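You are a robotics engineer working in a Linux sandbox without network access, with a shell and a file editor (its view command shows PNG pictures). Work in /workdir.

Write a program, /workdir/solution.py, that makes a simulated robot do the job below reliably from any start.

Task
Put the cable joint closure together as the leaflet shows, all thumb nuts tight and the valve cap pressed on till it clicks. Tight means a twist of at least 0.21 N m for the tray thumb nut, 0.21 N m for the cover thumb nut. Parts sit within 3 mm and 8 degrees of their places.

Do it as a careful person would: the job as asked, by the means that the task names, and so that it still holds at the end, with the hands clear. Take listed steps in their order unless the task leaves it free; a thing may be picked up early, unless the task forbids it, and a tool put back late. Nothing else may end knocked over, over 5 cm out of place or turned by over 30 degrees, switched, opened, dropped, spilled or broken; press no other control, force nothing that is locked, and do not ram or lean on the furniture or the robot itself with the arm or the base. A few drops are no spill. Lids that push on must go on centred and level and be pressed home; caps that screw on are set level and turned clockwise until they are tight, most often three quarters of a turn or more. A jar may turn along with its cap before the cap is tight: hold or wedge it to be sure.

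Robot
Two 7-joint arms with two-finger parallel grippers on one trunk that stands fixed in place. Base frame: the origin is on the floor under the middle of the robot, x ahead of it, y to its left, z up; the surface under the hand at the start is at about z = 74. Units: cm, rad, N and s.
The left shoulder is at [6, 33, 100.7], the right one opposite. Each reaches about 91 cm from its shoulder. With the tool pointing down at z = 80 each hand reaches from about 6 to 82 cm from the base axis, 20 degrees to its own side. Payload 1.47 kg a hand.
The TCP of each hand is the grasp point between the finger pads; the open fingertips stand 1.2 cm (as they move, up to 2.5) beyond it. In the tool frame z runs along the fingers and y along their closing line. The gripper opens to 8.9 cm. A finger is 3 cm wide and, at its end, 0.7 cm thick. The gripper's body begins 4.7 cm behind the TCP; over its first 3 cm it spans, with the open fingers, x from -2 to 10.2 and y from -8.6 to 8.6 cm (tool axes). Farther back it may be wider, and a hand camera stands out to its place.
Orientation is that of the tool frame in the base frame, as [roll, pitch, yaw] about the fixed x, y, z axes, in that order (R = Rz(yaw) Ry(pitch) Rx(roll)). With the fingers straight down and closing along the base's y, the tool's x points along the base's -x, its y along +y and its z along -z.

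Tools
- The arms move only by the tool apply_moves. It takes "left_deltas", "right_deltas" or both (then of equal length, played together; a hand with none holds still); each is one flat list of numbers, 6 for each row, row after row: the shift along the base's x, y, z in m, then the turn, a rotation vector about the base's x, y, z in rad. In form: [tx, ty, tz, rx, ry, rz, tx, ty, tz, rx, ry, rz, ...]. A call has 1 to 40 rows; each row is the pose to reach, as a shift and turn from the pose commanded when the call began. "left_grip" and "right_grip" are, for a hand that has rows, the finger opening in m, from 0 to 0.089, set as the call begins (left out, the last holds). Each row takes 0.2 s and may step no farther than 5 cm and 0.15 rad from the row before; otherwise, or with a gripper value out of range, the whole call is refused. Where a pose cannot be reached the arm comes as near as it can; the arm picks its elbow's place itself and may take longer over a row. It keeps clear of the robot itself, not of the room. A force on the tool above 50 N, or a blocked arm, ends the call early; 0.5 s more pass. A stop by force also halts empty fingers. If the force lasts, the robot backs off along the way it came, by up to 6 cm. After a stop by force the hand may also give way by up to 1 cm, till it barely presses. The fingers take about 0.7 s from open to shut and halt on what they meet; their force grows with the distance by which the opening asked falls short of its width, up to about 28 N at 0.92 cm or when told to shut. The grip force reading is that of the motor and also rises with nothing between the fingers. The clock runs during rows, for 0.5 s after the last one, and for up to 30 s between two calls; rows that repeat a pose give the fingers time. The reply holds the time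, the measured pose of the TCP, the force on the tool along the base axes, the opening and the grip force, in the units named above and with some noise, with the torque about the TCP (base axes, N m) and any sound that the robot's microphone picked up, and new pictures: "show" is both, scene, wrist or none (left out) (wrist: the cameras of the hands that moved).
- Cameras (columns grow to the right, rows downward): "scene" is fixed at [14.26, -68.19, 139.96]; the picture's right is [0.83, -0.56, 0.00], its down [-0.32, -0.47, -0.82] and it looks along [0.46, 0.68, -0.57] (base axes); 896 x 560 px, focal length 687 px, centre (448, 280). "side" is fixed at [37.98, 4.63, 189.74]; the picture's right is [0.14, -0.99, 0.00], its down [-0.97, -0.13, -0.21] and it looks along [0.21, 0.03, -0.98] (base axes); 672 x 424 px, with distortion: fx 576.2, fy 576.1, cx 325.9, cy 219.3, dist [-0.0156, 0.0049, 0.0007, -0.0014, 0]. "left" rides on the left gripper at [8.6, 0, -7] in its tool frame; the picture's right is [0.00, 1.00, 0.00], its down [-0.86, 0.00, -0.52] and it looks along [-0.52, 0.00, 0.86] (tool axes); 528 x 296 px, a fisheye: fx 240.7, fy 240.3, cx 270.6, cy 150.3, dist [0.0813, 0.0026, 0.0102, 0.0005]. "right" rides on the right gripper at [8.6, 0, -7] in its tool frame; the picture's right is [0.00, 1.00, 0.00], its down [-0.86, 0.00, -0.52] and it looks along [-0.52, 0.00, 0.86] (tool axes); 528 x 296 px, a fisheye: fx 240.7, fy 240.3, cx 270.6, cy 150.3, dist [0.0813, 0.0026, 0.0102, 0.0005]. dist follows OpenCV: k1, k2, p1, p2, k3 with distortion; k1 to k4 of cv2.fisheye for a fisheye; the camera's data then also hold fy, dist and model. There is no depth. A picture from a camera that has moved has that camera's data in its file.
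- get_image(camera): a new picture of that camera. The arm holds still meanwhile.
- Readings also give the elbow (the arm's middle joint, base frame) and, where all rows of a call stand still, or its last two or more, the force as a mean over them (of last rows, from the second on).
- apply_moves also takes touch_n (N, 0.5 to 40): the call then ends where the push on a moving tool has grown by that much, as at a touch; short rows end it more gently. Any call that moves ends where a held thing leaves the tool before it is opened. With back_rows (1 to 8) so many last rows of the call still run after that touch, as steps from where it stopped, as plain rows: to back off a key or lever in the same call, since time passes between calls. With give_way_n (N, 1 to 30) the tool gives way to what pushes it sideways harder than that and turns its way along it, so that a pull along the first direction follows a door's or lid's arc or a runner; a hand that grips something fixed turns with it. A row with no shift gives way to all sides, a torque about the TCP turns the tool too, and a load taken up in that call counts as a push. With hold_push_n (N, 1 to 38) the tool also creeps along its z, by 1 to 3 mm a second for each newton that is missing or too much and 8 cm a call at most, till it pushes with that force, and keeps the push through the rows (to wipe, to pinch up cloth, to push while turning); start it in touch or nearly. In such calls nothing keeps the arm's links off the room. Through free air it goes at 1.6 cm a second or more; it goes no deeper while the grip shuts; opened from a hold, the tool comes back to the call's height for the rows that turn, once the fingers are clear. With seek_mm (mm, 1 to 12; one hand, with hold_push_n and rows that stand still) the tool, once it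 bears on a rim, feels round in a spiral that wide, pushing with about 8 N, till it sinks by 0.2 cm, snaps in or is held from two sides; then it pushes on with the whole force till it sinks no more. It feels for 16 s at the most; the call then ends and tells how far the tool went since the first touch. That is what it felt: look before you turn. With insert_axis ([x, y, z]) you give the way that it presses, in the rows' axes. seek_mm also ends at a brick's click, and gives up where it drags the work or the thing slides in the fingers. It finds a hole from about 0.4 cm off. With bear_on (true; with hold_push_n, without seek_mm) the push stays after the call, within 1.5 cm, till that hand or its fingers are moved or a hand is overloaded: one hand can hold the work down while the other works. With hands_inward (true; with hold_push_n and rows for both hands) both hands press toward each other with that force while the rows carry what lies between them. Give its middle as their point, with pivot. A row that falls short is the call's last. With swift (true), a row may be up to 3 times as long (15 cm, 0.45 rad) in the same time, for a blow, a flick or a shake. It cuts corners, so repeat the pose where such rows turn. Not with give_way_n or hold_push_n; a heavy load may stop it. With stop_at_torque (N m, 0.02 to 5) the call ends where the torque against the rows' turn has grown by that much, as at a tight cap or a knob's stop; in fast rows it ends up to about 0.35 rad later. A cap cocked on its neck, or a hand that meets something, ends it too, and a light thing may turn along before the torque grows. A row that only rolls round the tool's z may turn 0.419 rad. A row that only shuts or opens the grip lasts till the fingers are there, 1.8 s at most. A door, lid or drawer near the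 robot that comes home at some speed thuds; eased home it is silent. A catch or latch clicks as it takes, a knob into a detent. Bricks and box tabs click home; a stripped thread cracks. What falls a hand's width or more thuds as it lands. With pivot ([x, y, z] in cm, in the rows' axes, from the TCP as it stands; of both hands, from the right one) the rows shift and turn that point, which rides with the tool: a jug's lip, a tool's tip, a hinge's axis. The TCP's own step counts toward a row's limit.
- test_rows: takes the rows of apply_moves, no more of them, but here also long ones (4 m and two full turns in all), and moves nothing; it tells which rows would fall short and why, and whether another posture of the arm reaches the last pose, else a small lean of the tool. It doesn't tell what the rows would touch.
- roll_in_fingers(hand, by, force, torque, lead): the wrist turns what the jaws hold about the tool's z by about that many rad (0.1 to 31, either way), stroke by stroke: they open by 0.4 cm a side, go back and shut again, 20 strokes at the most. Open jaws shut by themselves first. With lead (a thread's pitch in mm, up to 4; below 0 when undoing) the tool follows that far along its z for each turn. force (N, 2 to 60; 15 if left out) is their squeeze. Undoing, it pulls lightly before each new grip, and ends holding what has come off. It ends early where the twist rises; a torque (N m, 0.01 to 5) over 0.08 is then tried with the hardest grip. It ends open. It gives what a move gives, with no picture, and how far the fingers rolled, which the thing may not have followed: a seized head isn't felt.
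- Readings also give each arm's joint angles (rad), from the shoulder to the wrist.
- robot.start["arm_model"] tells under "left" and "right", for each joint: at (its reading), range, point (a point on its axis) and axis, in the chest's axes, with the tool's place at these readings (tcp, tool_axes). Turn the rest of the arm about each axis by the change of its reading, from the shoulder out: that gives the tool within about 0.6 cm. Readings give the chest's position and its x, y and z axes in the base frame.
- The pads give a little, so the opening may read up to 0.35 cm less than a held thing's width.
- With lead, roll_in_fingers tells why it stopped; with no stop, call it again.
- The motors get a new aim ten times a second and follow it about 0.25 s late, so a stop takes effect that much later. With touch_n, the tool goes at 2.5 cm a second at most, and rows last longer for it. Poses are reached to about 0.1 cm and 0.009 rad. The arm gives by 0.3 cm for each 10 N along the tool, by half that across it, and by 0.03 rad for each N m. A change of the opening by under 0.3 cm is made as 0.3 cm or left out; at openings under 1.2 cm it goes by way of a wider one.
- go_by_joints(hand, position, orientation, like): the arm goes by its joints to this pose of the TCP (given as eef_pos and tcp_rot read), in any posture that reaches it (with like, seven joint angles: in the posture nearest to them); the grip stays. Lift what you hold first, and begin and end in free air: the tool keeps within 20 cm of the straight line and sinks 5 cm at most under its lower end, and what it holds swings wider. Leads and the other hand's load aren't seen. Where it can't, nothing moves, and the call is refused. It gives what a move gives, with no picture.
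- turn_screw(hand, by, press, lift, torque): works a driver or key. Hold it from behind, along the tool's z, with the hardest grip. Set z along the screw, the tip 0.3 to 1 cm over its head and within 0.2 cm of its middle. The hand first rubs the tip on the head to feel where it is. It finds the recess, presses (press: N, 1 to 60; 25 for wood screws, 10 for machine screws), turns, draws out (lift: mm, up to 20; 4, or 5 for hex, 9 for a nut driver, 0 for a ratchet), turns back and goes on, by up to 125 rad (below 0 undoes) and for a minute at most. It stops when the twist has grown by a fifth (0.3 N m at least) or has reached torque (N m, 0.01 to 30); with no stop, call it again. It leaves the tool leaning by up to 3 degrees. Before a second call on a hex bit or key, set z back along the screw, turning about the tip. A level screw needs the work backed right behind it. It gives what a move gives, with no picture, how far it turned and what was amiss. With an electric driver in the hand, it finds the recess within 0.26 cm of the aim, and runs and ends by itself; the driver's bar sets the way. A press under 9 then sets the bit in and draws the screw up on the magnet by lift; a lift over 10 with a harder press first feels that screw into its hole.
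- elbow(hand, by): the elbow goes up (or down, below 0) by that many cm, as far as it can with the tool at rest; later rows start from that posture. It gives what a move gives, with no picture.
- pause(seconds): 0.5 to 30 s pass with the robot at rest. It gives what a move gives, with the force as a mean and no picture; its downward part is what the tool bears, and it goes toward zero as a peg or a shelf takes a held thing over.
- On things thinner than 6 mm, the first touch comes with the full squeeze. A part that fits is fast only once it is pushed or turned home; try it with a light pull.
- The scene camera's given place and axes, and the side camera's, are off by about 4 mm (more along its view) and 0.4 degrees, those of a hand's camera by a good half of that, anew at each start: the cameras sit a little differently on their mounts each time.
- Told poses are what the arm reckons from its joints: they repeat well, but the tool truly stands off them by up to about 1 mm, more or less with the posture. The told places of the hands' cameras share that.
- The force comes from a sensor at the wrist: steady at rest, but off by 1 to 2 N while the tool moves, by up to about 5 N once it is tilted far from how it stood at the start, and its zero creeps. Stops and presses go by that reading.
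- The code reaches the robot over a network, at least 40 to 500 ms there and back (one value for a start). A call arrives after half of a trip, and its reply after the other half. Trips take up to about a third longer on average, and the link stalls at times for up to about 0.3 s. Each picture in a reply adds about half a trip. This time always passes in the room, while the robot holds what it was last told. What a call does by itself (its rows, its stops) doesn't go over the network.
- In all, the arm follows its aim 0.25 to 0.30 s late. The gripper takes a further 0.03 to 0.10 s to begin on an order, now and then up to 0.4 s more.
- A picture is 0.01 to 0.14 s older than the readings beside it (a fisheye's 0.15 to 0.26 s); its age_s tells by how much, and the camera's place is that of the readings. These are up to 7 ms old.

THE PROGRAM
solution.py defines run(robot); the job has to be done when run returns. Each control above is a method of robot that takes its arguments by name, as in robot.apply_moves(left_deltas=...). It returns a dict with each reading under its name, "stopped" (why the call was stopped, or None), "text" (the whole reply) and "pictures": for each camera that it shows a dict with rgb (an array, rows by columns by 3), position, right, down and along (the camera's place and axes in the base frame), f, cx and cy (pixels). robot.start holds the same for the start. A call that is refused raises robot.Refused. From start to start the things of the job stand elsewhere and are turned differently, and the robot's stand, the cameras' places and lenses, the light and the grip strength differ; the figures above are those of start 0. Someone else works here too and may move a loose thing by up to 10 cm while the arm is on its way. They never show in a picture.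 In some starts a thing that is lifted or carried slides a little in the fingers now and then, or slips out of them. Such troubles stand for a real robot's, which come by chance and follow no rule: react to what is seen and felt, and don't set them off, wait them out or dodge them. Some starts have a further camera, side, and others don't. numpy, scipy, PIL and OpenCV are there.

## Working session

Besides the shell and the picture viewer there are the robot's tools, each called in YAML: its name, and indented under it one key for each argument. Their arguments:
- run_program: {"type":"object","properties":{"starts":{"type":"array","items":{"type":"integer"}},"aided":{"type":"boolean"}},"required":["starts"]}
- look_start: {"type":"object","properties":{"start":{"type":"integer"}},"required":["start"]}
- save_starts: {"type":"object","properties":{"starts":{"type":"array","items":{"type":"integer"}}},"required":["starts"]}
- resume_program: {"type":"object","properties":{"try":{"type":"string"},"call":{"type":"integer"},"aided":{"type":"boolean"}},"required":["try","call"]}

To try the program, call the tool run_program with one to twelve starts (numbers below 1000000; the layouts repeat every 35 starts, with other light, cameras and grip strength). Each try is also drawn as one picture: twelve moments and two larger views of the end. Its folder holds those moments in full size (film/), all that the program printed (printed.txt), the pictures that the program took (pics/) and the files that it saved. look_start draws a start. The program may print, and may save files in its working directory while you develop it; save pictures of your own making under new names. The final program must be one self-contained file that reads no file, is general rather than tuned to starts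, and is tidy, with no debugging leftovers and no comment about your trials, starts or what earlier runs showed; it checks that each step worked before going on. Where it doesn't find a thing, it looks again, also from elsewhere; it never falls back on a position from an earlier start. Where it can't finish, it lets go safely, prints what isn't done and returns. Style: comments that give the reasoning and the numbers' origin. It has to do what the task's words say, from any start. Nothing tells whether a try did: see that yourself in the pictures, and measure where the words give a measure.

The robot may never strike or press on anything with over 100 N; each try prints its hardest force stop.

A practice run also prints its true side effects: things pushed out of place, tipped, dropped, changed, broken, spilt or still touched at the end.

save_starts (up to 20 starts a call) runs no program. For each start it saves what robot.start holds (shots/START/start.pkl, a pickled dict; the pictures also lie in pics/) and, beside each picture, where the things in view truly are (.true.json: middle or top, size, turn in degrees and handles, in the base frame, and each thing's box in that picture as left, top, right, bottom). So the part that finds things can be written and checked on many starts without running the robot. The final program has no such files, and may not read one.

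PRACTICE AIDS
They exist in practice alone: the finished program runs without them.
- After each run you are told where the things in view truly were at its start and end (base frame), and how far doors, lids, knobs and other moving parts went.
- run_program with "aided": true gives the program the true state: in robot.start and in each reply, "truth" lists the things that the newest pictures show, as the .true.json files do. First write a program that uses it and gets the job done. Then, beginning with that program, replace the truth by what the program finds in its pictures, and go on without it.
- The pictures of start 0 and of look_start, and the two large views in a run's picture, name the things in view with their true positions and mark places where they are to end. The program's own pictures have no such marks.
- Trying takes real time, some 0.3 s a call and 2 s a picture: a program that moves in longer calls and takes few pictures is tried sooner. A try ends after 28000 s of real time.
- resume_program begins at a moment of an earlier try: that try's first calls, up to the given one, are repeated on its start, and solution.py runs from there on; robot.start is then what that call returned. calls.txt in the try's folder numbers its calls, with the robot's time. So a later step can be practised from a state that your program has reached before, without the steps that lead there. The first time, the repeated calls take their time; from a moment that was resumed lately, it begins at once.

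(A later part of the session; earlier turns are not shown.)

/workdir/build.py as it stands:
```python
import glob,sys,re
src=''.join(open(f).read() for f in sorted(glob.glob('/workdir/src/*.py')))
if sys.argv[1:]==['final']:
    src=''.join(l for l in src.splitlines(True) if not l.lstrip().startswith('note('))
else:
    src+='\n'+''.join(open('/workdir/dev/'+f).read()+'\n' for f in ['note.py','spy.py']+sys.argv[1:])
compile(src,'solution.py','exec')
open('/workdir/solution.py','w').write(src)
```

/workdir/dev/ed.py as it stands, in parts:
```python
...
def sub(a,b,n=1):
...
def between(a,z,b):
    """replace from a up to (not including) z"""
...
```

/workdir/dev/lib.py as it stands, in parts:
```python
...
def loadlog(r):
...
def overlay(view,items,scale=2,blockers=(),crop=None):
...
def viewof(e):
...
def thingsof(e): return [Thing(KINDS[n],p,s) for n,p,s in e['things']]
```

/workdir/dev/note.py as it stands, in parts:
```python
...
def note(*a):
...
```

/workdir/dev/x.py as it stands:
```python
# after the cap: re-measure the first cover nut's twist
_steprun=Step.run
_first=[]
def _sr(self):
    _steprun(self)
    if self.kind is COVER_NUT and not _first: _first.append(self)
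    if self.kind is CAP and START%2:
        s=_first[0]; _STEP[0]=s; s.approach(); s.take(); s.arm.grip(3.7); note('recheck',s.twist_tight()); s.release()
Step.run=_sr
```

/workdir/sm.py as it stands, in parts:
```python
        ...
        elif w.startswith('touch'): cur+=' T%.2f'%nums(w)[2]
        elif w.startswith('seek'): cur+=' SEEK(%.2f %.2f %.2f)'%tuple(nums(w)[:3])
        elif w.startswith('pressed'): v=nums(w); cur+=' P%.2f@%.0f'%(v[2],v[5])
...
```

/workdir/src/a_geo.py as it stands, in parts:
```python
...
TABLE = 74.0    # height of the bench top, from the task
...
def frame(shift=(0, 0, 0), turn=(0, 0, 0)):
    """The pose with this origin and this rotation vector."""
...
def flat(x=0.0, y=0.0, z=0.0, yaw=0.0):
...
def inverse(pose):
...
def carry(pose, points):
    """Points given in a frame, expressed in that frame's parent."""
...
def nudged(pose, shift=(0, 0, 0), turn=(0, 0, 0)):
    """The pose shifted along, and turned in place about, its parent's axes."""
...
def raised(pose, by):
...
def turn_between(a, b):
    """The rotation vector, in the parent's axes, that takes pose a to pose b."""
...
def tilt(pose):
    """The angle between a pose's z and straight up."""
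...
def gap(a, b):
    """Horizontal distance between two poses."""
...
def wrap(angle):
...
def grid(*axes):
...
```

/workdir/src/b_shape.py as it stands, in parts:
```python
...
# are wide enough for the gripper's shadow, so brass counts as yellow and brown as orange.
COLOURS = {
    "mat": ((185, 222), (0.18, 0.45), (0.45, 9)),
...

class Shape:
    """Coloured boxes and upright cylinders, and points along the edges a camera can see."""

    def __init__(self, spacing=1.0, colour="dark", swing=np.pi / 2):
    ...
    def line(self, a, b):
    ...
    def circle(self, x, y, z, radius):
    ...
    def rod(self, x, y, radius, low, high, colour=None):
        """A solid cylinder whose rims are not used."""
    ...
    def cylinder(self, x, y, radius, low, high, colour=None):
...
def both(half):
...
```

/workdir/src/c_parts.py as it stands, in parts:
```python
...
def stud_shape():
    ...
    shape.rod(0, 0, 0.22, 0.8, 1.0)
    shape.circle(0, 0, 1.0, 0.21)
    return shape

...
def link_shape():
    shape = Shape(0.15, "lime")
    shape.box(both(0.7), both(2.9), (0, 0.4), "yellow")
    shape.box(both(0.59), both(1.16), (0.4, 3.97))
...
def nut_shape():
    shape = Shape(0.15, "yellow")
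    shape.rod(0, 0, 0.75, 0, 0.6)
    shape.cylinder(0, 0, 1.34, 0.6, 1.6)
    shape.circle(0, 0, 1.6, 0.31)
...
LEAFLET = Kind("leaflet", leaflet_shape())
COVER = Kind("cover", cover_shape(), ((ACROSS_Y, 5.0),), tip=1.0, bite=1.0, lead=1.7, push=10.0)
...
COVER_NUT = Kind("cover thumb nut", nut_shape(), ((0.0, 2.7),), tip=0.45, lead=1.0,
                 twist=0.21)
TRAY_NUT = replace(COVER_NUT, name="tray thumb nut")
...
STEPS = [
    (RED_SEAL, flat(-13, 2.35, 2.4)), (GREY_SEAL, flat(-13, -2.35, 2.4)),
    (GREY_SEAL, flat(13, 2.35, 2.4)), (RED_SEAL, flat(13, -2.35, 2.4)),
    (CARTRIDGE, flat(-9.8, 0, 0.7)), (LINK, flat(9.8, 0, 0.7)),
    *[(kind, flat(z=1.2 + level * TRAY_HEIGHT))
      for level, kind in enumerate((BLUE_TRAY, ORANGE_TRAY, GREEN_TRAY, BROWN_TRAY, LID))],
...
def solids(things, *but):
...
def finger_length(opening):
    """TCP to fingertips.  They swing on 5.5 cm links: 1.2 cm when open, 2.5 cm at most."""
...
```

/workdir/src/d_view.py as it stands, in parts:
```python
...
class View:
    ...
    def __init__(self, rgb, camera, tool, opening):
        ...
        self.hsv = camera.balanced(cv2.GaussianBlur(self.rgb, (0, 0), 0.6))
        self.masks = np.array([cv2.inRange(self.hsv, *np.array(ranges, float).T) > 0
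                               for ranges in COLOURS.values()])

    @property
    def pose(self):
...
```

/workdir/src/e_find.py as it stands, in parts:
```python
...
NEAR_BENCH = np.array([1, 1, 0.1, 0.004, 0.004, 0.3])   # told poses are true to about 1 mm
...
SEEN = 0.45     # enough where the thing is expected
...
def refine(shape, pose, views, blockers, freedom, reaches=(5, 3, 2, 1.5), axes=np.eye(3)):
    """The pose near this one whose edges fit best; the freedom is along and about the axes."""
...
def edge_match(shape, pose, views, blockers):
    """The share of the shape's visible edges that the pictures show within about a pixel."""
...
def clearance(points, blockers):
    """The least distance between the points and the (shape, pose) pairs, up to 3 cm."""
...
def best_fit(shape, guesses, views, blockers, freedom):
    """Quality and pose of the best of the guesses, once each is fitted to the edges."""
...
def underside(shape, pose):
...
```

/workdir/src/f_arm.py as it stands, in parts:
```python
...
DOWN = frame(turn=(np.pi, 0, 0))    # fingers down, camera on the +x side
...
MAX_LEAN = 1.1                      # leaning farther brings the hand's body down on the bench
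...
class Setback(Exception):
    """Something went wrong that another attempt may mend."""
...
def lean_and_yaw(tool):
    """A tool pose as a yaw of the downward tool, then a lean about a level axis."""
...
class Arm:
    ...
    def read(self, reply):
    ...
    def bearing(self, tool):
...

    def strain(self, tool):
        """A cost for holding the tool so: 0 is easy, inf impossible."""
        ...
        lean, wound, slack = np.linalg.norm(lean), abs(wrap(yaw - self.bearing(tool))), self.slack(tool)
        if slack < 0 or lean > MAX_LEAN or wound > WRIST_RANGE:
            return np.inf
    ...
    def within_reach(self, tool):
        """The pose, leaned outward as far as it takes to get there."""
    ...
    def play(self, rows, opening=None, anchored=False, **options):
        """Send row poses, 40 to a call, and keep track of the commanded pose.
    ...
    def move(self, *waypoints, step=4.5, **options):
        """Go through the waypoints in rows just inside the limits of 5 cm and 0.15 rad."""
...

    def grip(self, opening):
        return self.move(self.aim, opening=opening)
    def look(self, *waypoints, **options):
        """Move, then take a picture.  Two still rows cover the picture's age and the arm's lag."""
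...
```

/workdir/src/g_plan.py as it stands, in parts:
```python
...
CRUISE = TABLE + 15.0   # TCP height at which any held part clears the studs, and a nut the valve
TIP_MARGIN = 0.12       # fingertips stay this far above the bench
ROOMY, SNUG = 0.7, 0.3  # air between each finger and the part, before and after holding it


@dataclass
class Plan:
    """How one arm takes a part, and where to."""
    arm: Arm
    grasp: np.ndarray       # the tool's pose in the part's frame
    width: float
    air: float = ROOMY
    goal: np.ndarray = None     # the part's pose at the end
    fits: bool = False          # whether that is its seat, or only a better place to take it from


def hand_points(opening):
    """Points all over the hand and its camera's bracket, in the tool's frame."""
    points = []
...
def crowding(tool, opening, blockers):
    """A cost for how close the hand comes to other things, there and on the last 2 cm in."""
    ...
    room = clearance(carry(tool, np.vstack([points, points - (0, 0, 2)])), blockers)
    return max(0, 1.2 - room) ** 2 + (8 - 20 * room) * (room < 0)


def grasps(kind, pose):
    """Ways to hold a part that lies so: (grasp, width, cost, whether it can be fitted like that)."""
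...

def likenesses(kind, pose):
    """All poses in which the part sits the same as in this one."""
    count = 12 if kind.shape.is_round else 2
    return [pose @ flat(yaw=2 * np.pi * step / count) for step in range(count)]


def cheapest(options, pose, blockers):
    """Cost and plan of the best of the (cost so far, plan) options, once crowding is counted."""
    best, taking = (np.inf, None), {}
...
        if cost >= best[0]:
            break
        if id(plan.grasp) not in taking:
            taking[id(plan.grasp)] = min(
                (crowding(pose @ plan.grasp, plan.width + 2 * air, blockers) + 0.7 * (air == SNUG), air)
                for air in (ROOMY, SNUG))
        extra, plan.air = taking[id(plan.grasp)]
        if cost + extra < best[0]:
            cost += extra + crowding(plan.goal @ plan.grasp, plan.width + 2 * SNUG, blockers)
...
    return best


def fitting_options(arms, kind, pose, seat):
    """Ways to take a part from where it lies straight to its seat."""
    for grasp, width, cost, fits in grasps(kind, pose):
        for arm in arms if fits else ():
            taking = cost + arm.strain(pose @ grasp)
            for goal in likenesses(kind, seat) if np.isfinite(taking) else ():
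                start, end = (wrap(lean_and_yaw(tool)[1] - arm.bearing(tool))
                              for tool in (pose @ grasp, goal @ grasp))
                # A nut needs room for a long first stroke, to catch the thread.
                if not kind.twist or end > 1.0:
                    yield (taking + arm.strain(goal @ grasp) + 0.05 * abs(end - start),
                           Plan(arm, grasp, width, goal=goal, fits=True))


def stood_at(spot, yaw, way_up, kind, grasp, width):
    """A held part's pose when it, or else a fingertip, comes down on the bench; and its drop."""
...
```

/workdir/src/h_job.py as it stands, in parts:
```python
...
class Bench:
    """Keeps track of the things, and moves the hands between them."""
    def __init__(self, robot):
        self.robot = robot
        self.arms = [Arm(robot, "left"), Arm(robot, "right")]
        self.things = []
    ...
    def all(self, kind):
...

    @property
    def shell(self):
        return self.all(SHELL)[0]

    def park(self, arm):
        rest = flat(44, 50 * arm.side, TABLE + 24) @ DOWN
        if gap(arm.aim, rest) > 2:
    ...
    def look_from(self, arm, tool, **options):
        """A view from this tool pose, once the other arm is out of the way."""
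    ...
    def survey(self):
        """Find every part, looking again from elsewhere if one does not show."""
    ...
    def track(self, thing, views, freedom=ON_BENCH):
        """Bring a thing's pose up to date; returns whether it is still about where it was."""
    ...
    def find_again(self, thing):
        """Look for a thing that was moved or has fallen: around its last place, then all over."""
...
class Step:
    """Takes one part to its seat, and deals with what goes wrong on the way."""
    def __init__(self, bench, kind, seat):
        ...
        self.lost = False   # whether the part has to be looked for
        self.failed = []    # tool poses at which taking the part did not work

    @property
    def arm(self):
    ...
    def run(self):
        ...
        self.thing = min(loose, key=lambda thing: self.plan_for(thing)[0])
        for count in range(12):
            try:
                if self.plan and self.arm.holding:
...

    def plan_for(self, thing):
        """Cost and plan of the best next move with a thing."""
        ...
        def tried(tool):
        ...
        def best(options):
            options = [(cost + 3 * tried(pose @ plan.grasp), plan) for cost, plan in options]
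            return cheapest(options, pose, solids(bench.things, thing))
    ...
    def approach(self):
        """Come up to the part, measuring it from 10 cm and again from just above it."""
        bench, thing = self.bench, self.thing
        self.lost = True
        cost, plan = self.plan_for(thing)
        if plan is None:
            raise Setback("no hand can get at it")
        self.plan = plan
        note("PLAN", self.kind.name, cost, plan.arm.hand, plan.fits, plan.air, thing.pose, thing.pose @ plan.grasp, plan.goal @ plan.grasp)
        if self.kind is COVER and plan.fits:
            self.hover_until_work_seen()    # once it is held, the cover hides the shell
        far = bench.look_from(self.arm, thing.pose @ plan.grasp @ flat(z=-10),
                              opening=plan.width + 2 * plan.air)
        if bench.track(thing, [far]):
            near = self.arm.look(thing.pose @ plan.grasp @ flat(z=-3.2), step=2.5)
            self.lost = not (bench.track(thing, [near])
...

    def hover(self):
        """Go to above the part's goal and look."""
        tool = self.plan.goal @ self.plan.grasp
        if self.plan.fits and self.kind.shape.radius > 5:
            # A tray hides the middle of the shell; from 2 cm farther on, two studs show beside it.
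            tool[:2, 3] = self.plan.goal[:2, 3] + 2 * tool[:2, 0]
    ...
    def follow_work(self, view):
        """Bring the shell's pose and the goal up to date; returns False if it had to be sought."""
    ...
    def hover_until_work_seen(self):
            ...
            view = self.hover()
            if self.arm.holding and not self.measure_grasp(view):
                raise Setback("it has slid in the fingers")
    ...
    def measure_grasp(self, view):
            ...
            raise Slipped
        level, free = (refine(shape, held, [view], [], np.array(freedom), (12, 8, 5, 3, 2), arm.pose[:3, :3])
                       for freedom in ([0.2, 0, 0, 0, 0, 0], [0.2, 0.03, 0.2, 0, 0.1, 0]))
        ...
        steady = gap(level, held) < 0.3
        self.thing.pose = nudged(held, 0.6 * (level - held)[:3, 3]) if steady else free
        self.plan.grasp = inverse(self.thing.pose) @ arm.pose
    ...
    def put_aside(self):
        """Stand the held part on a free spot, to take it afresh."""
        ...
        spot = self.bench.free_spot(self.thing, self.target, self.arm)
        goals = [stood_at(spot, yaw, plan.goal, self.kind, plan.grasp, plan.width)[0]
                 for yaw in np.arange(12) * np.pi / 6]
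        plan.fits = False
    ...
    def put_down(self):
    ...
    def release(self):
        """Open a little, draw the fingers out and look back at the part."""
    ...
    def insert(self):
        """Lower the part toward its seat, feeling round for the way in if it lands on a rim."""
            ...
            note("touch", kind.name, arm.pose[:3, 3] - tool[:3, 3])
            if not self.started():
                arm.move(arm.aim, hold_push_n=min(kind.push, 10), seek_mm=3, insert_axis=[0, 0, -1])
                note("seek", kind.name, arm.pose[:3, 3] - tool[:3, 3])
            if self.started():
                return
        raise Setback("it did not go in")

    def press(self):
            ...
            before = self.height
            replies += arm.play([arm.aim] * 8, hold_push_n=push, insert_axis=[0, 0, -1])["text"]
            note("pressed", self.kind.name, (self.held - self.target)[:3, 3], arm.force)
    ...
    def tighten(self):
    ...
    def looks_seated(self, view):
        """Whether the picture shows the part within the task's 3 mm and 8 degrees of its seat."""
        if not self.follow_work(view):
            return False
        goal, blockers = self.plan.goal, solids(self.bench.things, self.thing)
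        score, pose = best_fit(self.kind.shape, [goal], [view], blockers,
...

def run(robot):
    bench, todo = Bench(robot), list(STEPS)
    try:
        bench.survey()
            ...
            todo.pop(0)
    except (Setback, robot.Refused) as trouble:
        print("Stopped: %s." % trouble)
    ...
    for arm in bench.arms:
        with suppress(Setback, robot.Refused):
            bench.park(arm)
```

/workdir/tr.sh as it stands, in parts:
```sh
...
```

View /workdir/v/a.png

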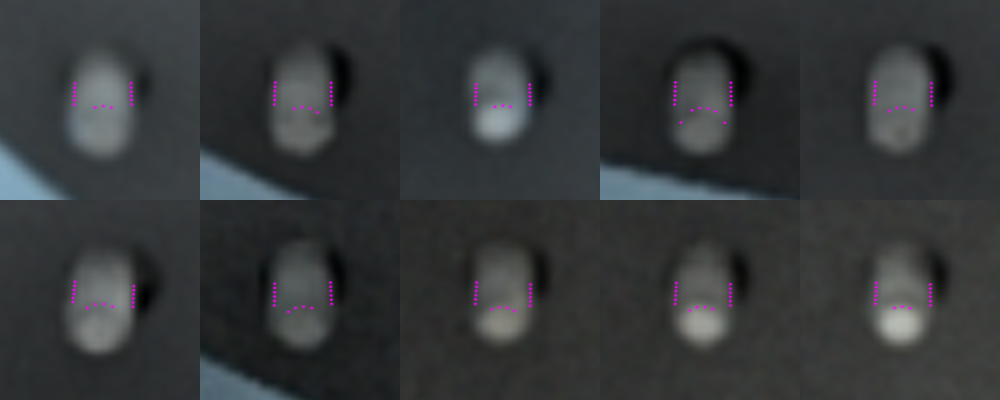

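```bash
cd /workdir; cat > /tmp/e.py <<'E'
exec(open('/workdir/dev/ed.py').read())
sub('shape.circle(0, 0, 1.0, 0.21)','shape.circle(0, 0, 1.0, 0.22)')

# --- planner: skewed picks
between('''@dataclass
class Plan:''','''def hand_points''','''@dataclass
class Plan:
    """How one arm takes a part, and where to."""
    pick: np.ndarray            # the tool's pose in the part's frame, as the fingers close
    grasp: np.ndarray           # the same once they have squared the part up between them
    width: float
    fits: bool                  # whether it goes to its seat, or only to a better place to take it
    arm: Arm = None
    goal: np.ndarray = None     # the part's pose at the end
    air: float = ROOMY


''')
sub('''    return max(0, 1.2 - room) ** 2 + (8 - 20 * room) * (room < 0)''',
'''    # The hand's model is on the large side, so a slight overlap is still worth a gentle try.
    return np.inf if room < -0.6 else max(0, 1.2 - room) ** 2 + (8 - 20 * room) * (room < 0)''')
between('''def grasps(kind, pose):''','''def likenesses''','''def grasps(kind, pose, skews=(0,)):
    """Costs and plans, as yet without arm or goal, of the ways to hold a part that lies so.

    The hand may lean about the fingers' closing line.  With a skew it also leans along that line,
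    as far as both fingers still meet the part.
    """
    if kind.shape.is_round:
        grips, skews = [(yaw, kind.grips[0][1]) for yaw in np.arange(12) * np.pi / 12], (0,)
    else:
        grips = kind.grips
    # A tray that lies far off can be taken by its near end.
    offsets = (0, -2.5, 2.5, -5, 5) if 6 < kind.shape.high[0] < 8 else (0,)
    for (yaw, width), flip, offset, lean, skew in itertools.product(
            grips, (0, np.pi), offsets, np.arange(-12, 12) * np.pi / 12, skews):
        square = flat(offset, 0, kind.tip + kind.bite, yaw + flip) @ frame(turn=(0, lean, 0)) @ DOWN
        askew = square @ frame(turn=(skew * min(0.4, 1.2 * kind.bite / width), 0, 0))
        tool = pose @ askew
        if tilt(tool) < np.pi - MAX_LEAN:
            continue
        # A leaning finger reaches lowest with one corner, so that corner is brought to the part.
        tool = tool @ frame((tool[2, 0], 0, kind.bite - finger_length(width)))
        corners = grid(both(1.5), both(width / 2 + 1), [finger_length(width)])
        tool = raised(tool, max(0, TABLE + TIP_MARGIN - carry(tool, corners)[:, 2].min()))
        fits = width == kind.grips[0][1] and abs(lean) < (0.01 if kind.twist else 0.3) and not skew
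        pick = inverse(pose) @ tool
        if fits:
            pick = raised(pick, max(0, kind.tip - carry(pick, corners)[:, 2].min()))
        cost = 0.02 * offset ** 2 + 0.5 * (width != kind.grips[0][1]) + 4 * abs(skew)
        yield cost, Plan(pick, square @ inverse(askew) @ pick, width, fits)


''')
between('''def cheapest(options''','''def stood_at''','''def cheapest(options, pose, blockers):
    """Cost and plan of the best of the (cost so far, plan) options, once crowding is counted."""
    best, taking = (np.inf, None), {}
    for cost, plan in sorted(options, key=first):
        if cost >= best[0]:
            break
        if id(plan.pick) not in taking:
            taking[id(plan.pick)] = min(
                (crowding(pose @ plan.pick, plan.width + 2 * air, blockers) + risk, air)
                for air, risk in ((ROOMY, 0), (SNUG, 0.7)))
        extra, plan.air = taking[id(plan.pick)]
        if cost + extra < best[0]:
            cost += extra + crowding(plan.goal @ plan.grasp, plan.width + 2 * SNUG, blockers)
            best = min(best, (cost, plan), key=first)
    return best


def fitting_options(arms, kind, pose, seat):
    """Ways to take a part from where it lies straight to its seat."""
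    for (cost, plan), arm in itertools.product(grasps(kind, pose), arms):
        taking = cost + arm.strain(pose @ plan.pick) if plan.fits else np.inf
        for goal in likenesses(kind, seat) if np.isfinite(taking) else ():
            start, end = arm.winding(pose @ plan.pick), arm.winding(goal @ plan.grasp)
            # A nut needs room for a long first stroke, to catch the thread.
            if not kind.twist or end > 1.0:
                yield (taking + arm.strain(goal @ plan.grasp) + 0.05 * abs(end - start),
                       replace(plan, arm=arm, goal=goal))


''')
between('''def stood_at''',None,'''def stood_at(spot, yaw, way_up, kind, plan):
    """A held part's pose when it, or else a fingertip, comes down on the bench; and its drop."""
    pose = nudged(way_up, np.r_[spot, 0] - way_up[:3, 3], (0, 0, yaw))
    corners = carry(pose @ plan.grasp, grid(both(1.5), [0], [finger_length(plan.width)]))
    bottom = underside(kind.shape, pose)
    drop = max(0, bottom - corners[:, 2].min() + TIP_MARGIN / 2)
    return raised(pose, TABLE - bottom + drop), drop


def staging_options(arms, kind, pose, seat, spot):
    """Ways to stand a part on a free spot from which it can be fitted.

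    One that is upside down takes two such moves: the first lays it on its side.
    """
    onward = [min([10, *map(first, fitting_options(arms, kind, flat(*spot, TABLE, yaw), seat))])
              for yaw in CLOCK[:1 if kind.shape.is_round else 6]]
    turns = (0, -1, 1) if tilt(pose) > 2 else (0,)
    for (cost, plan), arm, quarters in itertools.product(grasps(kind, pose, (0, -1, 1)), arms, turns):
        taking = cost + arm.strain(pose @ plan.pick) + 3 * abs(quarters)
        way_up = frame(turn=plan.grasp[:3, 1] * quarters * np.pi / 2)
        for index, yaw in enumerate(CLOCK if np.isfinite(taking) else ()):
            goal, drop = stood_at(spot, yaw, way_up, kind, plan)
            yield (taking + arm.strain(goal @ plan.grasp) + 3 * drop + onward[index % len(onward)],
                   replace(plan, arm=arm, goal=goal, fits=False))


''')
sub('''ROOMY, SNUG = 0.7, 0.3  # air between each finger and the part, before and after holding it
''','''ROOMY, SNUG = 0.7, 0.3  # air between each finger and the part, before and after holding it
CLOCK = np.arange(12) * np.pi / 6
''')
sub('''    count = 12 if kind.shape.is_round else 2
    return [pose @ flat(yaw=2 * np.pi * step / count) for step in range(count)]''',
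'''    return [pose @ flat(yaw=yaw) for yaw in (CLOCK if kind.shape.is_round else (0, np.pi))]''')
sub('''for yaw in np.arange(12) * np.pi / 12], (0,)''','''for yaw in CLOCK / 2], (0,)''')
between('''    def strain(self, tool):''','''        if slack < 0 or''','''    def winding(self, tool):
        """How far the wrist would be wound with the tool in this pose."""
        return wrap(lean_and_yaw(tool)[1] - self.bearing(tool))

    def strain(self, tool):
        """A cost for holding the tool so: 0 is easy, inf impossible."""
        lean, wound, slack = np.pi - tilt(tool), abs(self.winding(tool)), self.slack(tool)
''')

# --- step
between('''        for count in range(12):
            try:''','''    def plan_for''','''        for _ in range(10):
            try:
                if self.attempt():
                    self.thing.seat, self.thing.pose = self.seat, self.target
                    return
            except self.bench.troubles as trouble:
                print("%s: %s" % (self.kind.name, trouble))
                note("SETBACK", self.kind.name, trouble)
                if isinstance(trouble, Slipped):
                    self.arm.holding, self.lost, self.thing.pose = False, True, self.held
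        for let_go in (self.put_aside, self.release):
            if self.holding:
                with suppress(*self.bench.troubles):
                    let_go()
        raise Setback("the %s would not go to its place" % self.kind.name)

    def attempt(self):
        """One pick and one place; returns whether the part is now fitted."""
        if self.holding:
            self.put_aside()
        if self.lost:
            self.bench.find_again(self.thing)
        self.approach()
        self.take()
        if not self.plan.fits:
            self.put_down()
            return False
        if not self.started():
            self.insert()
        done = self.tighten() if self.kind.twist else self.press()
        if not (self.looks_seated(self.release()) and done):
            raise Setback("it is not home yet")
        return True

''')
sub('''    @property
    def target(self):''','''    @property
    def holding(self):
        return self.plan is not None and self.arm.holding

    @property
    def target(self):''')
sub('''        self.robot = robot
        self.arms =''','''        self.robot, self.troubles = robot, (Setback, robot.Refused)
        self.arms =''')
sub('except (Setback, robot.Refused) as trouble','except bench.troubles as trouble')
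sub('with suppress(Setback, robot.Refused):','with suppress(*bench.troubles):')
sub('tried(pose @ plan.grasp)','tried(pose @ plan.pick)')
between('''        far = bench.look_from(self.arm, thing.pose @ plan.grasp''','''    def hover(self):''','''        tool = thing.pose @ plan.pick
        far = bench.look_from(self.arm, tool @ flat(z=-10), opening=plan.width + 2 * plan.air)
        if bench.track(thing, [far]):
            near = self.arm.look(thing.pose @ plan.pick @ flat(z=-3.2), step=2.5)
            self.lost = not (bench.track(thing, [near])
                             and bench.track(thing, [far, near], NEAR_BENCH))
        if self.lost:
            self.failed.append(tool)    # it may only be glare, which another side does not show
            raise Setback("it is not where it was")

    def take(self):
        """Bring the fingers round the part and close them."""
        arm, plan, tool = self.arm, self.plan, self.thing.pose @ self.plan.pick
        self.tare = arm.force[2]
        arm.move(tool @ flat(z=-2.7), tool, step=0.5, touch_n=4)
        if np.linalg.norm(arm.pose[:3, 3] - tool[:3, 3]) < 0.25:
            arm.grip(0)
            note("gripped", arm.opening - plan.width, arm.pose[:3, 3] - tool[:3, 3])
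            if -0.4 < arm.opening - plan.width < 0.3:   # the pads give by up to 0.35 cm
                # Closing centres the part between the fingers; along the other axes it stays put.
                plan.grasp = plan.grasp @ frame(carry(inverse(tool), arm.pose[:3, 3]) * (1, 0, 1))
                arm.holding = True
                return
            arm.grip(max(plan.width, arm.opening) + 2 * plan.air)
        self.failed.append(tool)
        self.lost = True
        arm.move(arm.within_reach(tool @ flat(z=-8)))
        raise Setback("the fingers did not close on it")

    def started(self):
        """Whether the held part is in its slot, or on its pins, posts or stud.

        To get this low beside them instead, it would have to be a centimetre or more off.
        """
        return gap(self.held, self.target) < 0.9 and self.height < self.kind.lead - 0.2

    def lift(self):
        """Lift the part, unless it brings more along: the cover weighs 4 N, the rest under 1 N."""
        arm, start = self.arm, self.arm.aim
        for height in (1.2, 5):
            arm.move(arm.within_reach(raised(start, height)), step=1.5)
            note("load", self.tare - arm.force[2])
            if self.tare - arm.force[2] > (7 if self.kind is COVER else 3):
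                arm.move(start, step=1)
                self.looks_seated(self.release())
                raise Setback("it is stuck")

''')
sub('''        """Go to above the part's goal and look."""
''','''        """Go to above the part's goal and look."""
        if self.holding and self.arm.pose[2, 3] < CRUISE - 1:
            self.lift()
''')
sub('if self.arm.holding and not self.measure_grasp','if self.holding and not self.measure_grasp')
sub('''        self.failed = []    # tool poses at which taking the part did not work
''','''        self.failed = []    # tool poses at which taking the part did not work
        self.tare = 0.0     # what the wrist's sensor read before the part was taken
''')
between('''        level, free = (refine(shape''','''        self.thing.pose = nudged(held''','''        # It can slide along the tool's x and z, and turn about its y.  From where the camera
        # is these look much alike, so the fit with all three is used only for a plain slide.
        level, free = (refine(shape, held, [view], [], freedom, (12, 8, 5, 3, 2), arm.pose[:3, :3])
                       for freedom in np.array([(0.2, 0, 0, 0, 0, 0), (0.2, 0.03, 0.2, 0, 0.1, 0)]))
        note("inhand", self.kind.name, ((level - held)[:3, 3] @ arm.pose[:3, :3])[0], (free - held)[:3, 3] @ arm.pose[:3, :3], (turn_between(held, free) @ arm.pose[:3, :3])[1], *[edge_match(shape, p, [view], []) for p in (held, level, free)])
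        gain = edge_match(shape, free, [view], []) - edge_match(shape, level, [view], [])
        turned = np.linalg.norm(turn_between(held, free)) > 0.14
        steady = gap(level, held) < 0.3 and gain < (0.05 if turned else 0.25)
''')
sub('''        goals = [stood_at(spot, yaw, plan.goal, self.kind, plan.grasp, plan.width)[0]
                 for yaw in np.arange(12) * np.pi / 6]''','''        goals = [stood_at(spot, yaw, plan.goal, self.kind, plan)[0] for yaw in CLOCK]''')
between('''            if not self.started():
                arm.move(arm.aim, hold_push_n''','''            if self.started():
                return
''','''            # A chamfer needs only a steady push.  The search comes last, for if the part
            # is in after all, it drags the shell about.
            for search in ({}, {"seek_mm": 3}):
                if not self.started():
                    arm.push(min(kind.push, 10), **search)
                    note("seek" if search else "push", kind.name, arm.pose[:3, 3] - tool[:3, 3])
''')
sub('''arm.play([arm.aim] * 8, hold_push_n=push, insert_axis=[0, 0, -1])["text"]''','''arm.push(push)["text"]''')
sub('''    def grip(self, opening):''','''    def push(self, force, **options):
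        """Press straight down for 1.6 s."""
        return self.play([self.aim] * 8, hold_push_n=force, insert_axis=[0, 0, -1], **options)

    def grip(self, opening):''')
between('''        if not self.follow_work(view):
            return False
        goal, blockers''','''

def run(robot)''','''        self.lost = True
        if not self.follow_work(view):
            return False
        goal, blockers = self.plan.goal, solids(self.bench.things, self.thing)
        score, pose = best_fit(self.kind.shape, [goal, self.thing.pose], [view], blockers,
                               np.array([0.05, 0.05, 0.5, 0.01, 0.01, 0.02]))
        note("seated", self.kind.name, score, carry(inverse(self.bench.shell.pose), pose[:3, 3]) - self.seat[:3, 3], turn_between(goal, pose))
        if score > SEEN:
            self.lost, self.thing.pose = False, pose
        return (score > SEEN and np.linalg.norm((pose - goal)[:3, 3]) < 0.3
                and np.linalg.norm(turn_between(goal, pose)) < np.radians(8))
''')
E
python3 /tmp/e.py
sed -i "s/        elif w.startswith('seek')/        elif w.startswith('push'): cur+=' push%.2f'%nums(w)[2]\n        elif w.startswith('seek')/" sm.py
cat > plan.py <<'E'
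# planner dry run on the surveyed layouts
exec(open('/workdir/dev/lib.py').read())
import lay
class R:
    start=lay.start(0)
    class Refused(Exception): pass
def bench_of(d):
    S=pickle.load(open(d+'/survey.pkl','rb')); b=Bench(R); b.things=thingsof(S); b.clutter=S['clutter']
    b.all(LEAFLET)[0].pose=pickle.load(open(d+'/leaf.pkl','rb'))
    if not b.all(TRAY_NUT): b.all(COVER_NUT)[0].kind=TRAY_NUT
    return b
DIRS=sorted(glob.glob('/workdir/runs/01[234]_start*'))
if __name__=='__main__':
  for d in DIRS[int(sys.argv[1])::2]:
    b=bench_of(d); t0=time.time(); out=[]
    for k,seat in STEPS:
        st=Step(b,k,seat); loose=[t for t in b.all(k) if t.seat is None]
        (c,p),t=min(((st.plan_for(t),t) for t in loose),key=lambda x:x[0][0])
        if p is None: out.append(k.name+':NONE')
        elif not p.fits or c>3.6:
            room=clearance(carry(t.pose@p.pick,hand_points(p.width+2*p.air)),solids(b.things,t))
            out.append('%s:%.1f%s%d%s(r%.1f)'%(k.name[:7],c,'F' if p.fits else 'S',round(180-np.degrees(tilt(t.pose@p.pick))),'' if np.allclose(p.pick,p.grasp) else 'skew',room))
        t.seat=seat; t.pose=st.target
    print('%02d'%(int(d[-3:])%35),'%.0fs'%(time.time()-t0),*out,flush=True)
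E
export OMP_NUM_THREADS=1; (python3 plan.py 0 >/tmp/o0 & python3 plan.py 1 >/tmp/o1; wait); sort /tmp/o0 /tmp/o1; python3 /tmp/t2.py | awk '{print $1,$2,$4,$(NF-2),$(NF-1),$NF}' | paste - - -
```

```text
00 6s tray th:3.8S15(r0.9) cover t:3.2S15(r3.0)
01 7s
02 8s
03 7s blankin:8.1S27skew(r1.3)
04 7s tray th:3.5S15(r1.2) cover t:3.5S15(r1.8)
05 6s cartrid:4.3S30(r3.0) tray th:4.2S30(r3.0)
06 7s
07 7s cover t:3.3S15(r1.4)
08 7s cover t:4.3S30(r1.6)
09 8s
10 7s
11 6s cover t:4.4S30(r2.1)
12 8s blankin:7.6S23skew(r1.9)
13 6s tray th:3.3S15(r3.0)
14 7s blankin:4.8S30(r2.4) cartrid:5.9S45(r3.0)
15 8s cover t:3.2S15(r1.0)
16 7s
17 7s
18 7s cover t:3.7S15(r0.8)
19 7s
20 7s
21 8s earth l:3.8S15(r2.1)
22 7s cover t:3.3S15(r1.4)
23 7s
24 6s earth l:4.1S15(r2.4) cover t:3.2S15(r1.9)
25 7s earth l:5.1S30(r3.0)
26 8s cable s:4.9S30(r1.7) tray th:3.2S15(r1.3)
27 8s
28 8s
29 7s cover t:3.2S15(r1.3)
30 7s
31 8s
32 8s
33 8s
34 8s blankin:5.4S30(r1.4) cover t:3.2S15(r1.6)
140 305 stud toolxy [-0.1 -0.03]	141 218 stud toolxy [-0.07 -0.06]	141 247 nut toolxy [-0.08 -0.03]
141 254 stud [ 0.02 -0.08]	141 285 nut toolxy [-0.06 -0.09]	141 292 stud toolxy [-0.1 -0.1]
141 319 nut toolxy [-0.11 -0.03]	141 325 stud toolxy [-0.06 -0.13]	141 329 stud toolxy [-0.05 -0.12]
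142 198 stud toolxy [-0.04 0.02]	142 225 nut [ 0.01 -0.03]	142 265 stud [ 0.01 -0.06]
142 291 nut toolxy [-0.02 -0.02]	142 298 stud [ 0. -0.05]	142 308 stud toolxy [-0.02 -0.04]
142 339 nut [ 0.01 -0.06]	142 345 stud 0.01 -0. ]	142 375 nut toolxy [-0.04 -0.01]
```

```bash
cd /workdir; ./tr.sh 011_start140 217 224 120 | grep -v '^[0-9]'; awk '/^[0-9]+ t=/{n=$1} n>=219&&n<=223' runs/011_start140/trace.txt | grep cand | head -5; cat > /tmp/t3.py <<'E'
exec(open('/workdir/dev/lib.py').read())
L=loadlog('011_start140'); ims=[]
for e in L:
    if e['call'] in (218,219,220,221,222,244,245) and e['cam']=='left':
        v=viewof(e); ims.append(overlay(v,[(TRAY_NUT.shape,flat(84.2,36.2,74))],2,solids([t for t in thingsof(e) if t.kind is LEAFLET]),crop=220))
cv2.imwrite('v/a.png',np.hstack(ims))
E
python3 /tmp/t3.py; python3 build.py x.py; (OMP_NUM_THREADS=1 M=0 timeout 500 python3 mock.py 009_start111 | tail -5)
```

```text
# track shell 0.864 <58.73,13.01,74.02 y-89.2 t0.0> [-0.022,-0.008,-0.041]
# seated tray lid 0.852 [-0.037,0.051,0.031] [-0.001,0.0,-0.006]
# PLAN tray thumb nut 3.869 left False 0.700 <84.10,36.16,74.00 y0.0 t0.0> <83.86,36.16,76.93 y0.0 t165.0> <41.88,4.21,7
# track tray thumb nut 0.385 <84.01,36.16,74.00 y0.0 t0.0> [-0.086,-0.004,0.0]
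# SETBACK tray thumb nut it is not where it was
#    cand yellow 0.900 <68.86,31.75,74.00 y-14.7 t0.0> -0.320
#    cand yellow 0.899 <68.87,31.76,74.00 y-0.0 t0.0> -0.320
#    cand yellow 0.897 <79.53,41.97,74.00 y0.0 t0.0> -0.320
#    cand yellow 0.717 <80.33,42.12,74.72 y175.4 t53.5> -0.497
#    cand yellow 0.539 <83.95,36.22,74.05 y0.1 t4.3> 3.000
tray thumb nut: it is nowhere to be seen
tray thumb nut: it is nowhere to be seen
Stopped: the tray thumb nut would not go to its place.
Not fitted: tray thumb nut, cover, cover thumb nut, cover thumb nut, cover thumb nut, cover thumb nut, valve cap.
off: [('tray thumb nut', 22.2), ('cover', 39.0), ('cover thumb nut', 8.6), ('cover thumb nut', 12.9), ('cover thumb nut', 12.9), ('cover thumb nut', 12.9), ('valve cap', 48.4)] unused []
```

View /workdir/v/a.png

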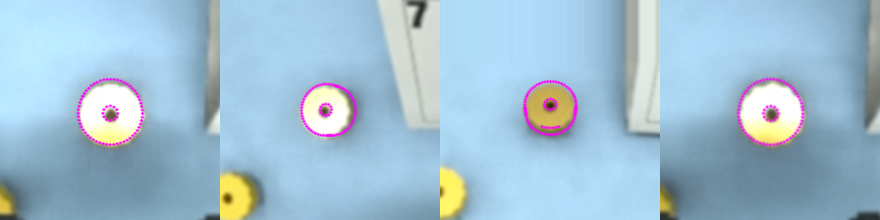

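```bash
cd /workdir; cat > /tmp/e.py <<'E'
exec(open('/workdir/dev/ed.py').read())
between('''COLOURS = {''','''

class Shape''','''HUES = (-30, 330)
COLOURS = {
    "mat": [((185, 222), (0.18, 0.45), (0.45, 9))],
    "red": [((-15, 11), (0.45, 1), (0.1, 9))],
    "orange": [((11, 36), (0.25, 1), (0.2, 9))],
    "yellow": [((34, 72), (0.17, 1), (0.25, 9))],
    "lime": [((68, 112), (0.25, 1), (0.15, 9))],
    "green": [((115, 165), (0.28, 1), (0.15, 9))],
    "blue": [((212, 240), (0.47, 1), (0.15, 9))],
    "white": [(HUES, (0, 0.17), (0.9, 9))],
    "pale": [(HUES, (0, 0.21), (0.55, 9))],
    "grey": [(HUES, (0, 0.22), (0.2, 1.05))],
    "dark": [(HUES, (0, 0.3), (0, 0.6))],
    "colourless": [(HUES, (0, 0.19), (0, 9))],
    "any": [(HUES, (0, 1), (0, 9))],
}
COLOURS["brassy"] = COLOURS["yellow"] + COLOURS["white"]    # brass may mirror a lamp
''')
between('''        self.masks = np.array(''','''
    @property
    def pose''','''        self.masks = np.array([
            np.any([cv2.inRange(self.hsv, *np.array(ranges, float).T) for ranges in shades], axis=0)
            for shades in COLOURS.values()])
''')
sub('''    shape.rod(0, 0, 0.75, 0, 0.6)
    shape.cylinder(0, 0, 1.34, 0.6, 1.6)''','''    shape.rod(0, 0, 0.75, 0, 0.6, "brassy")
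    shape.cylinder(0, 0, 1.34, 0.6, 1.6, "brassy")''')
sub('''(0, 0.4), "yellow")''','''(0, 0.4), "brassy")''')
E
python3 /tmp/e.py; grep -n -m1 -B16 -A3 'SETBACK tray thumb' /tmp/mock0/trace.txt | grep -v '    pic' | cut -c1-170; cat mock.py
```

```text
467-163 t=346.0 left_grip=0.0 left=1x[0.0,0.0,0.0,-0.0,0.0,0.0] -> p=[33.94,6.82,76.93] F=[0,0,0] Tz=0 w=2.69 g=0.1 q=[0,0.5,np.float64(0.0),0,0,0,0.8]
468-# gripped -0.010 [0.001,0.001,-0.002]
469-164 t=347.2 left=1x[0.0,0.0,1.2,-0.0,0.0,0.0] -> p=[33.94,6.82,78.13] F=[0,0,0] Tz=0 w=2.69 g=0.1 q=[0,0.5,np.float64(0.9),0,0,0,0.8]
470-# load 0
471-165 t=348.8 left=3x[-0.0,-0.0,3.8,-0.0,-0.0,-0.0] -> p=[33.94,6.82,81.93] F=[0,0,0] Tz=0 w=2.69 g=0.1 q=[0,0.5,np.float64(0.0),0,0,0,0.8]
472-# load 0
473-166 t=351.6 swift=True left=9x[22.07,-0.78,7.07,0.0,-0.0,0.52] -> p=[56.01,6.04,89.0] F=[0,0,0] Tz=0 w=2.69 g=0.1 q=[0,0.5,np.float64(0.0),0,0,0,1.0]
475-# inhand tray thumb nut 0.002 [-0.015,-0.001,0.01] -0.005 0.719 0.722 0.721
476-# track shell 0.594 <56.02,6.04,74.01 y-90.0 t0.0> [0.003,-0.001,0.013]
477-167 t=353.2 left=3x[-0.0,-0.0,-4.66,-0.0,-0.0,-0.0] -> p=[56.01,6.04,84.34] F=[0,0,0] Tz=0 w=2.69 g=0.1 q=[0,0.5,np.float64(0.0),0,0,0,1.0]
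478-168 t=355.2 touch_n=4.0 left=5x[-0.0,-0.0,-2.1,0.0,0.0,0.0] -> p=[56.01,6.04,82.24] F=[0,0,0] Tz=0 w=2.69 g=0.1 q=[0,0.5,np.float64(0.0),0,0,0,1.0]
479-# touch tray thumb nut [0.001,0.0,-0.297]
480-169 t=359.0 hold_push_n=4 left=14x[0.0,0.0,0.0,-0.0,0.0,2.56] -> p=[56.01,6.04,76.93] F=[0,0,4] Tz=0 w=2.69 g=0.1 q=[0,0.5,np.float64(0.0),0,0,0,-2.7]
481-170 t=363.0 left_grip=0.037 left=15x[0.0,0.0,5.61,0.0,-0.0,-0.88] -> p=[56.01,6.04,82.54] F=[0,0,0] Tz=0 w=3.7 g=0.1 q=[0,0.5,np.float64(0.9),0,0,0,2.7]
482-171 t=367.0 stop_at_torque=0.1 left_grip=0.0225 left=15x[0.0,0.0,-0.09,-0.0,0.0,0.88] -> p=[56.01,6.04,82.46] F=[0,0,0] Tz=0 w=2.25 g=0.1 q=[0,0.5,np.float64(0.0),0,0
483:# SETBACK tray thumb nut it slipped out of the fingers
484-172 t=371.6 swift=True left_grip=0.089 left=18x[-1.62,-7.9,7.51,0.69,-0.02,-3.01] -> p=[54.39,-1.86,89.97] F=[0,0,0] Tz=0 w=8.9 g=0.1 q=[0,0.5,np.float64(0.0),0,0,0,0
486-173 t=374.0 swift=True left_grip=0.089 left=7x[-10.0,8.0,-0.0,0.0,0.0,0.0] -> p=[44.39,6.13,89.96] F=[0,0,0] Tz=0 w=8.9 g=0.1 q=[0,0.5,np.float64(0.9),0,0,0,0.6]
"""Crude kinematic stand-in, only to smoke-test solution.py.  mock.py RUN [event ...]
events: move:KIND  slip:KIND:roll,pitch  slide:KIND:dx,dz,ry  shell:CALL  steps:0,1,2"""
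import sys,os,pickle,runpy,numpy as np,cv2
from scipy.spatial.transform import Rotation
d='/tmp/mock%d'%int(os.environ.get('M',0)); os.makedirs(d,exist_ok=True); os.chdir(d)
if os.path.exists('log.pks'): os.remove('log.pks')
S=runpy.run_path('/workdir/solution.py'); globals().update({k:v for k,v in S.items() if not k.startswith('_')})
K={k.name:k for k in S.values() if isinstance(k,Kind)}
L=[]
with open(f'/workdir/runs/{sys.argv[1]}/log.pks','rb') as f:
    while True:
        e=pickle.load(f)
        if len(e.get('things',()))>=20 and any(t[0]=='brown tray' for t in e['things']): break
        L.append(e)
W=[Thing(K[n],p.copy()) for n,p,_ in e['things']]
EV=[a.split(':') for a in sys.argv[2:]]
for ev in EV:
    if ev[0]=='steps': STEPS[:]=[STEPS[int(i)] for i in ev[1].split(',')]
ALL=list(STEPS); rng=np.random.default_rng(1)
RGB=dict(mat=(140,172,195),red=(200,35,35),orange=(230,110,30),yellow=(230,195,40),lime=(130,170,50),green=(40,150,70),blue=(40,80,200),white=(225,225,222),pale=(185,185,185),grey=(140,140,142),colourless=(220,220,218),any=(170,160,150),dark=(62,62,64))
RGB=np.array([RGB.get(c,(150,150,150)) for c in COLOURS],float)
def event(name,kind):
    for ev in EV:
        if ev[0]==name and ev[1].replace('_',' ')==kind: EV.remove(ev); print('EVENT',ev); return [float(x) for x in ev[2].split(',')] if ev[2:] else [0]
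class Refused(Exception): pass
class Hand: pass
class Robot:
    Refused=Refused
    def __init__(s):
        s.base={k:v for k,v in L[0]['state'].items()}; s.H={}; s.t=0; s.n=0
        for h in('left','right'):
            a=s.H[h]=Hand(); a.pic=[e['pic'] for e in L if e['cam']==h][0]
            a.T=frame(s.base[h+'_eef_pos'],Rotation.from_euler('xyz',s.base[h+'_tcp_rot']).as_rotvec()); a.cam=Camera(a.pic,a.T)
            a.w=8.9; a.held=None; a.side=1 if h=='left' else -1; a.wound=s.base[h+'_joint angles'][6]*a.side; a.F=0; a.Tz=0
            uv=(grid(np.arange(296),np.arange(528))[:,::-1]-a.cam.centre)/a.cam.focal; r=np.hypot(*uv.T); th=np.linspace(0,1.4,300)
            th=np.interp(r,th*np.polyval(a.cam.stretch,th**2),th); a.rays=np.c_[uv/r[:,None]*np.sin(th)[:,None],np.cos(th)]
        s.start=s.reply(None,'',['left','right'])
    def render(s,a):
        C=a.T@a.cam.mount; R=a.rays@C[:3,:3].T; o=C[:3,3]
        depth=np.where(R[:,2]<0,(TABLE-o[2])/np.minimum(R[:,2],-1e-6),1e4); im=np.tile(RGB[0],(len(R),1)); hit=o+R*depth[:,None]
        im[(hit[:,0]<25)|(hit[:,0]>100)]=(120,100,130)
        for sh,P,dull in [(t.kind.shape,t.pose,t.kind in DULLER) for t in W]+[(gripper_shape(a.w),a.T,True)]:
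            m=carry(P,sh.middle)-o; idx=np.flatnonzero((m@m-(R@m)**2<sh.radius**2)&(R@m>-sh.radius))
            eye=carry(inverse(P),o); pts=eye+R[idx]@P[:3,:3]
            B=Shape(); B.block(*zip(sh.low,sh.high)); k=np.isfinite(B.entry(eye,pts)); idx,pts=idx[k],pts[k]
            if not len(idx): continue
            E=sh._entries(eye,pts,0); t=E.min(0); k=t<depth[idx]; which=E.argmin(0)[k]; p=eye+(pts[k]-eye)*t[k,None]
            top=np.r_[sh.boxes[:,1,2],sh.rods[:,4]][which]; low=np.r_[sh.boxes[:,0,2],sh.rods[:,3]][which]
            xs=np.r_[sh.boxes[:,:,0],np.full((len(sh.rods),2),99)][which]
            shade=np.where((abs(p[:,2]-top)<1e-3)|(abs(p[:,2]-low)<1e-3),1,np.where(abs(p[:,:1]-xs).min(1)<1e-3,.82,.7))
            im[idx[k]]=RGB[np.array(sh.box_colours+sh.rod_colours)[which]]*shade[:,None]*(.42 if dull else 1); depth[idx[k]]=t[k]
        im=cv2.GaussianBlur(im.reshape(296,528,3),(0,0),.7)+rng.normal(0,1.5,(296,528,3))
        return {**a.pic,'rgb':np.clip(im,0,255).astype('u1')}
    def reply(s,stopped,text,show):
        o=dict(s.base,stopped=stopped,text=text+('\n'+stopped if stopped else ''),time_s=round(s.t,1),pictures={h:s.render(s.H[h]) for h in show})
        o['text']=o['text'].strip() or 'time_s'
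        for h,a in s.H.items():
            o.update({h+'_eef_pos':a.T[:3,3].round(2).tolist(),h+'_tcp_rot':Rotation.from_matrix(a.T[:3,:3]).as_euler('xyz').round(3).tolist(),h+'_width':round(a.w,2),h+'_contact_force':[0,0,a.F],h+'_wrist_torque':[0,0,round(a.Tz,2)],h+'_joint angles':[0,.5,rng.choice([0,0,0,.9]),0,0,0,float(a.wound*a.side)]})
        return o
    def seat_of(s,t):
        for k,seat in ALL:
            if k is t.kind and gap(W[0].pose@seat,t.pose)<1: return W[0].pose@seat
    def floor(s,t):
        g=s.seat_of(t)
        if g is None: return t.pose[2,3]+TABLE-underside(t.kind.shape,t.pose)
        if gap(g,t.pose)>.3: return g[2,3]+t.kind.lead
        return g[2,3]+(max(0,.55-getattr(t,'turn',0)/62.8) if t.kind.twist else 0)
    def goto(s,a,T):
        rel=lambda T:lean_and_yaw(T)[1]-np.arctan2(T[1,3]-33*a.side,T[0,3]-6)
        a.wound+=wrap(rel(T)-a.wound); a.T=T
        assert abs(a.wound)<3.4,('wrist',a.wound)
    def elbow(s,hand,by): return s.reply(None,'',[])
    def go_by_joints(s,hand,position,orientation,like):
        a=s.H[hand]; a.T=frame(position,Rotation.from_euler('xyz',orientation).as_rotvec()); a.wound=0
        if a.held: a.held.pose=a.T@a.rel
        return s.reply(None,'',[])
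    def apply_moves(s,**k):
        import json; json.dumps(k); s.n+=1
        if event('shell',str(s.n)):
            D=nudged(W[0].pose,(2,5,0),(0,0,.1))@inverse(W[0].pose)
            for t in [t for t in W if t is W[0] or (s.seat_of(t) is not None and all(t is not a.held for a in s.H.values()))]: t.pose=D@t.pose
        h='left' if 'left_deltas' in k else 'right'; a=s.H[h]; rows=np.reshape(k[h+'_deltas'],(-1,6)); T0=a.T; stopped=None; text=''; a.F=0
        if h+'_grip' in k:
            w=k[h+'_grip']*100
            if a.held and w>a.w: a.held.pose[2,3]=s.floor(a.held); a.held.pose=settled(a.held.kind.shape,a.held.pose); a.held=None; a.Tz=0
            if not a.held:
                for t in W[1:]:
                    sh=t.kind.shape; ys=np.linspace(-a.w/2,a.w/2,181); P=grid(np.linspace(-1.5,1.5,13),ys,finger_length(a.w)-np.arange(0,2,.25))
                    if gap(t.pose,a.T)>10 or t.kind is LEAFLET: continue
                    y=P[sh.distance(carry(inverse(t.pose)@a.T,P))<0.01,1]
                    if len(y) and np.ptp(y)>w:
                        w=np.ptp(y); t.pose=nudged(t.pose,-a.T[:3,1]*(y.max()+y.min())/2); a.held=t; a.rel=inverse(a.T)@t.pose; break
                a.w=w
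        poses=[nudged(T0,r[:3]*100,r[3:]) for r in rows]; f=3 if k.get('swift') else 1
        for A,B in zip([T0]+poses,poses):
            tv=turn_between(A,B); roll=np.linalg.norm(np.cross(tv,A[:3,2]))<.02
            if np.linalg.norm((A-B)[:3,3])>5*f or np.linalg.norm(tv)>max(.15*f,.419*roll) or len(rows)>40: raise Refused('row too long')
        for i,T in enumerate(poses):
            t=a.held; dyaw=-turn_between(a.T,T)[2]; s.goto(a,T); s.t+=.2
            if t:
                t.pose=T@a.rel; fl=s.floor(t)
                if t.kind.twist and s.seat_of(t) is not None and t.pose[2,3]<fl+.15:
                    t.turn=getattr(t,'turn',0)+dyaw; a.Tz=min(.35,.02+max(0,t.turn-34)*.4); t.pose[2,3]=fl
                    if a.Tz>k.get('stop_at_torque',9): stopped='stopped: the torque'; break
                if (T@a.rel)[2,3]<fl and 'touch_n' in k: a.T=raised(T,fl-(T@a.rel)[2,3]); t.pose=a.T@a.rel; stopped='stopped: touch'; break
                if k.get('swift') and i==len(poses)//3:
                    if (v:=event('slide',t.kind.name)): a.rel=nudged(a.rel,(v[0],0,v[1]),(0,v[2],0))
                    elif (v:=event('slip',t.kind.name)):
                        pts=grid(*[np.arange(-8,8.)]*2,[0])+(*T[:2,3],TABLE+1); p=max(pts,key=lambda p:min(sh.box_distance(carry(inverse(P),p)) for sh,P in solids(W,t)))
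                        t.pose=flat(*p,rng.uniform(0,6))@frame(turn=np.radians([*v,0])); t.pose[2,3]=s.floor(t); a.held=None; a.w=0; stopped='stopped: the held thing left the tool'; break
            elif k.get('swift'):
                for t in W:
                    if gap(t.pose,T)<8 and T[2,3]<90 and s.n>18 and event('move',t.kind.name):
                        pts=t.pose[:3,3]+8*np.c_[np.cos(np.arange(12)),np.sin(np.arange(12)),np.zeros(12)]
                        t.pose[:3,3]=max(pts,key=lambda p:min(sh.box_distance(carry(inverse(P),p)) for sh,P in solids(W,t)))
        if 'hold_push_n' in k and a.held:
            t=a.held; a.T=raised(a.T,s.floor(t)-(a.T@a.rel)[2,3]); t.pose=a.T@a.rel; a.F=k['hold_push_n']; text='heard: snap'*(t.kind is CAP)
        s.t+=1
        return s.reply(stopped,text,[h] if 'show' in k else [])
try: S['run'](Robot())
finally: sys.tracebacklimit=-1+6
print('off:',[(k.name,round(min(float(np.linalg.norm((t.pose-W[0].pose@seat)[:3,3])) for t in W if t.kind is k),1)) for k,seat in ALL if min(np.linalg.norm((t.pose-W[0].pose@seat)[:3,3]) for t in W if t.kind is k)>.3],'unused',EV)
```

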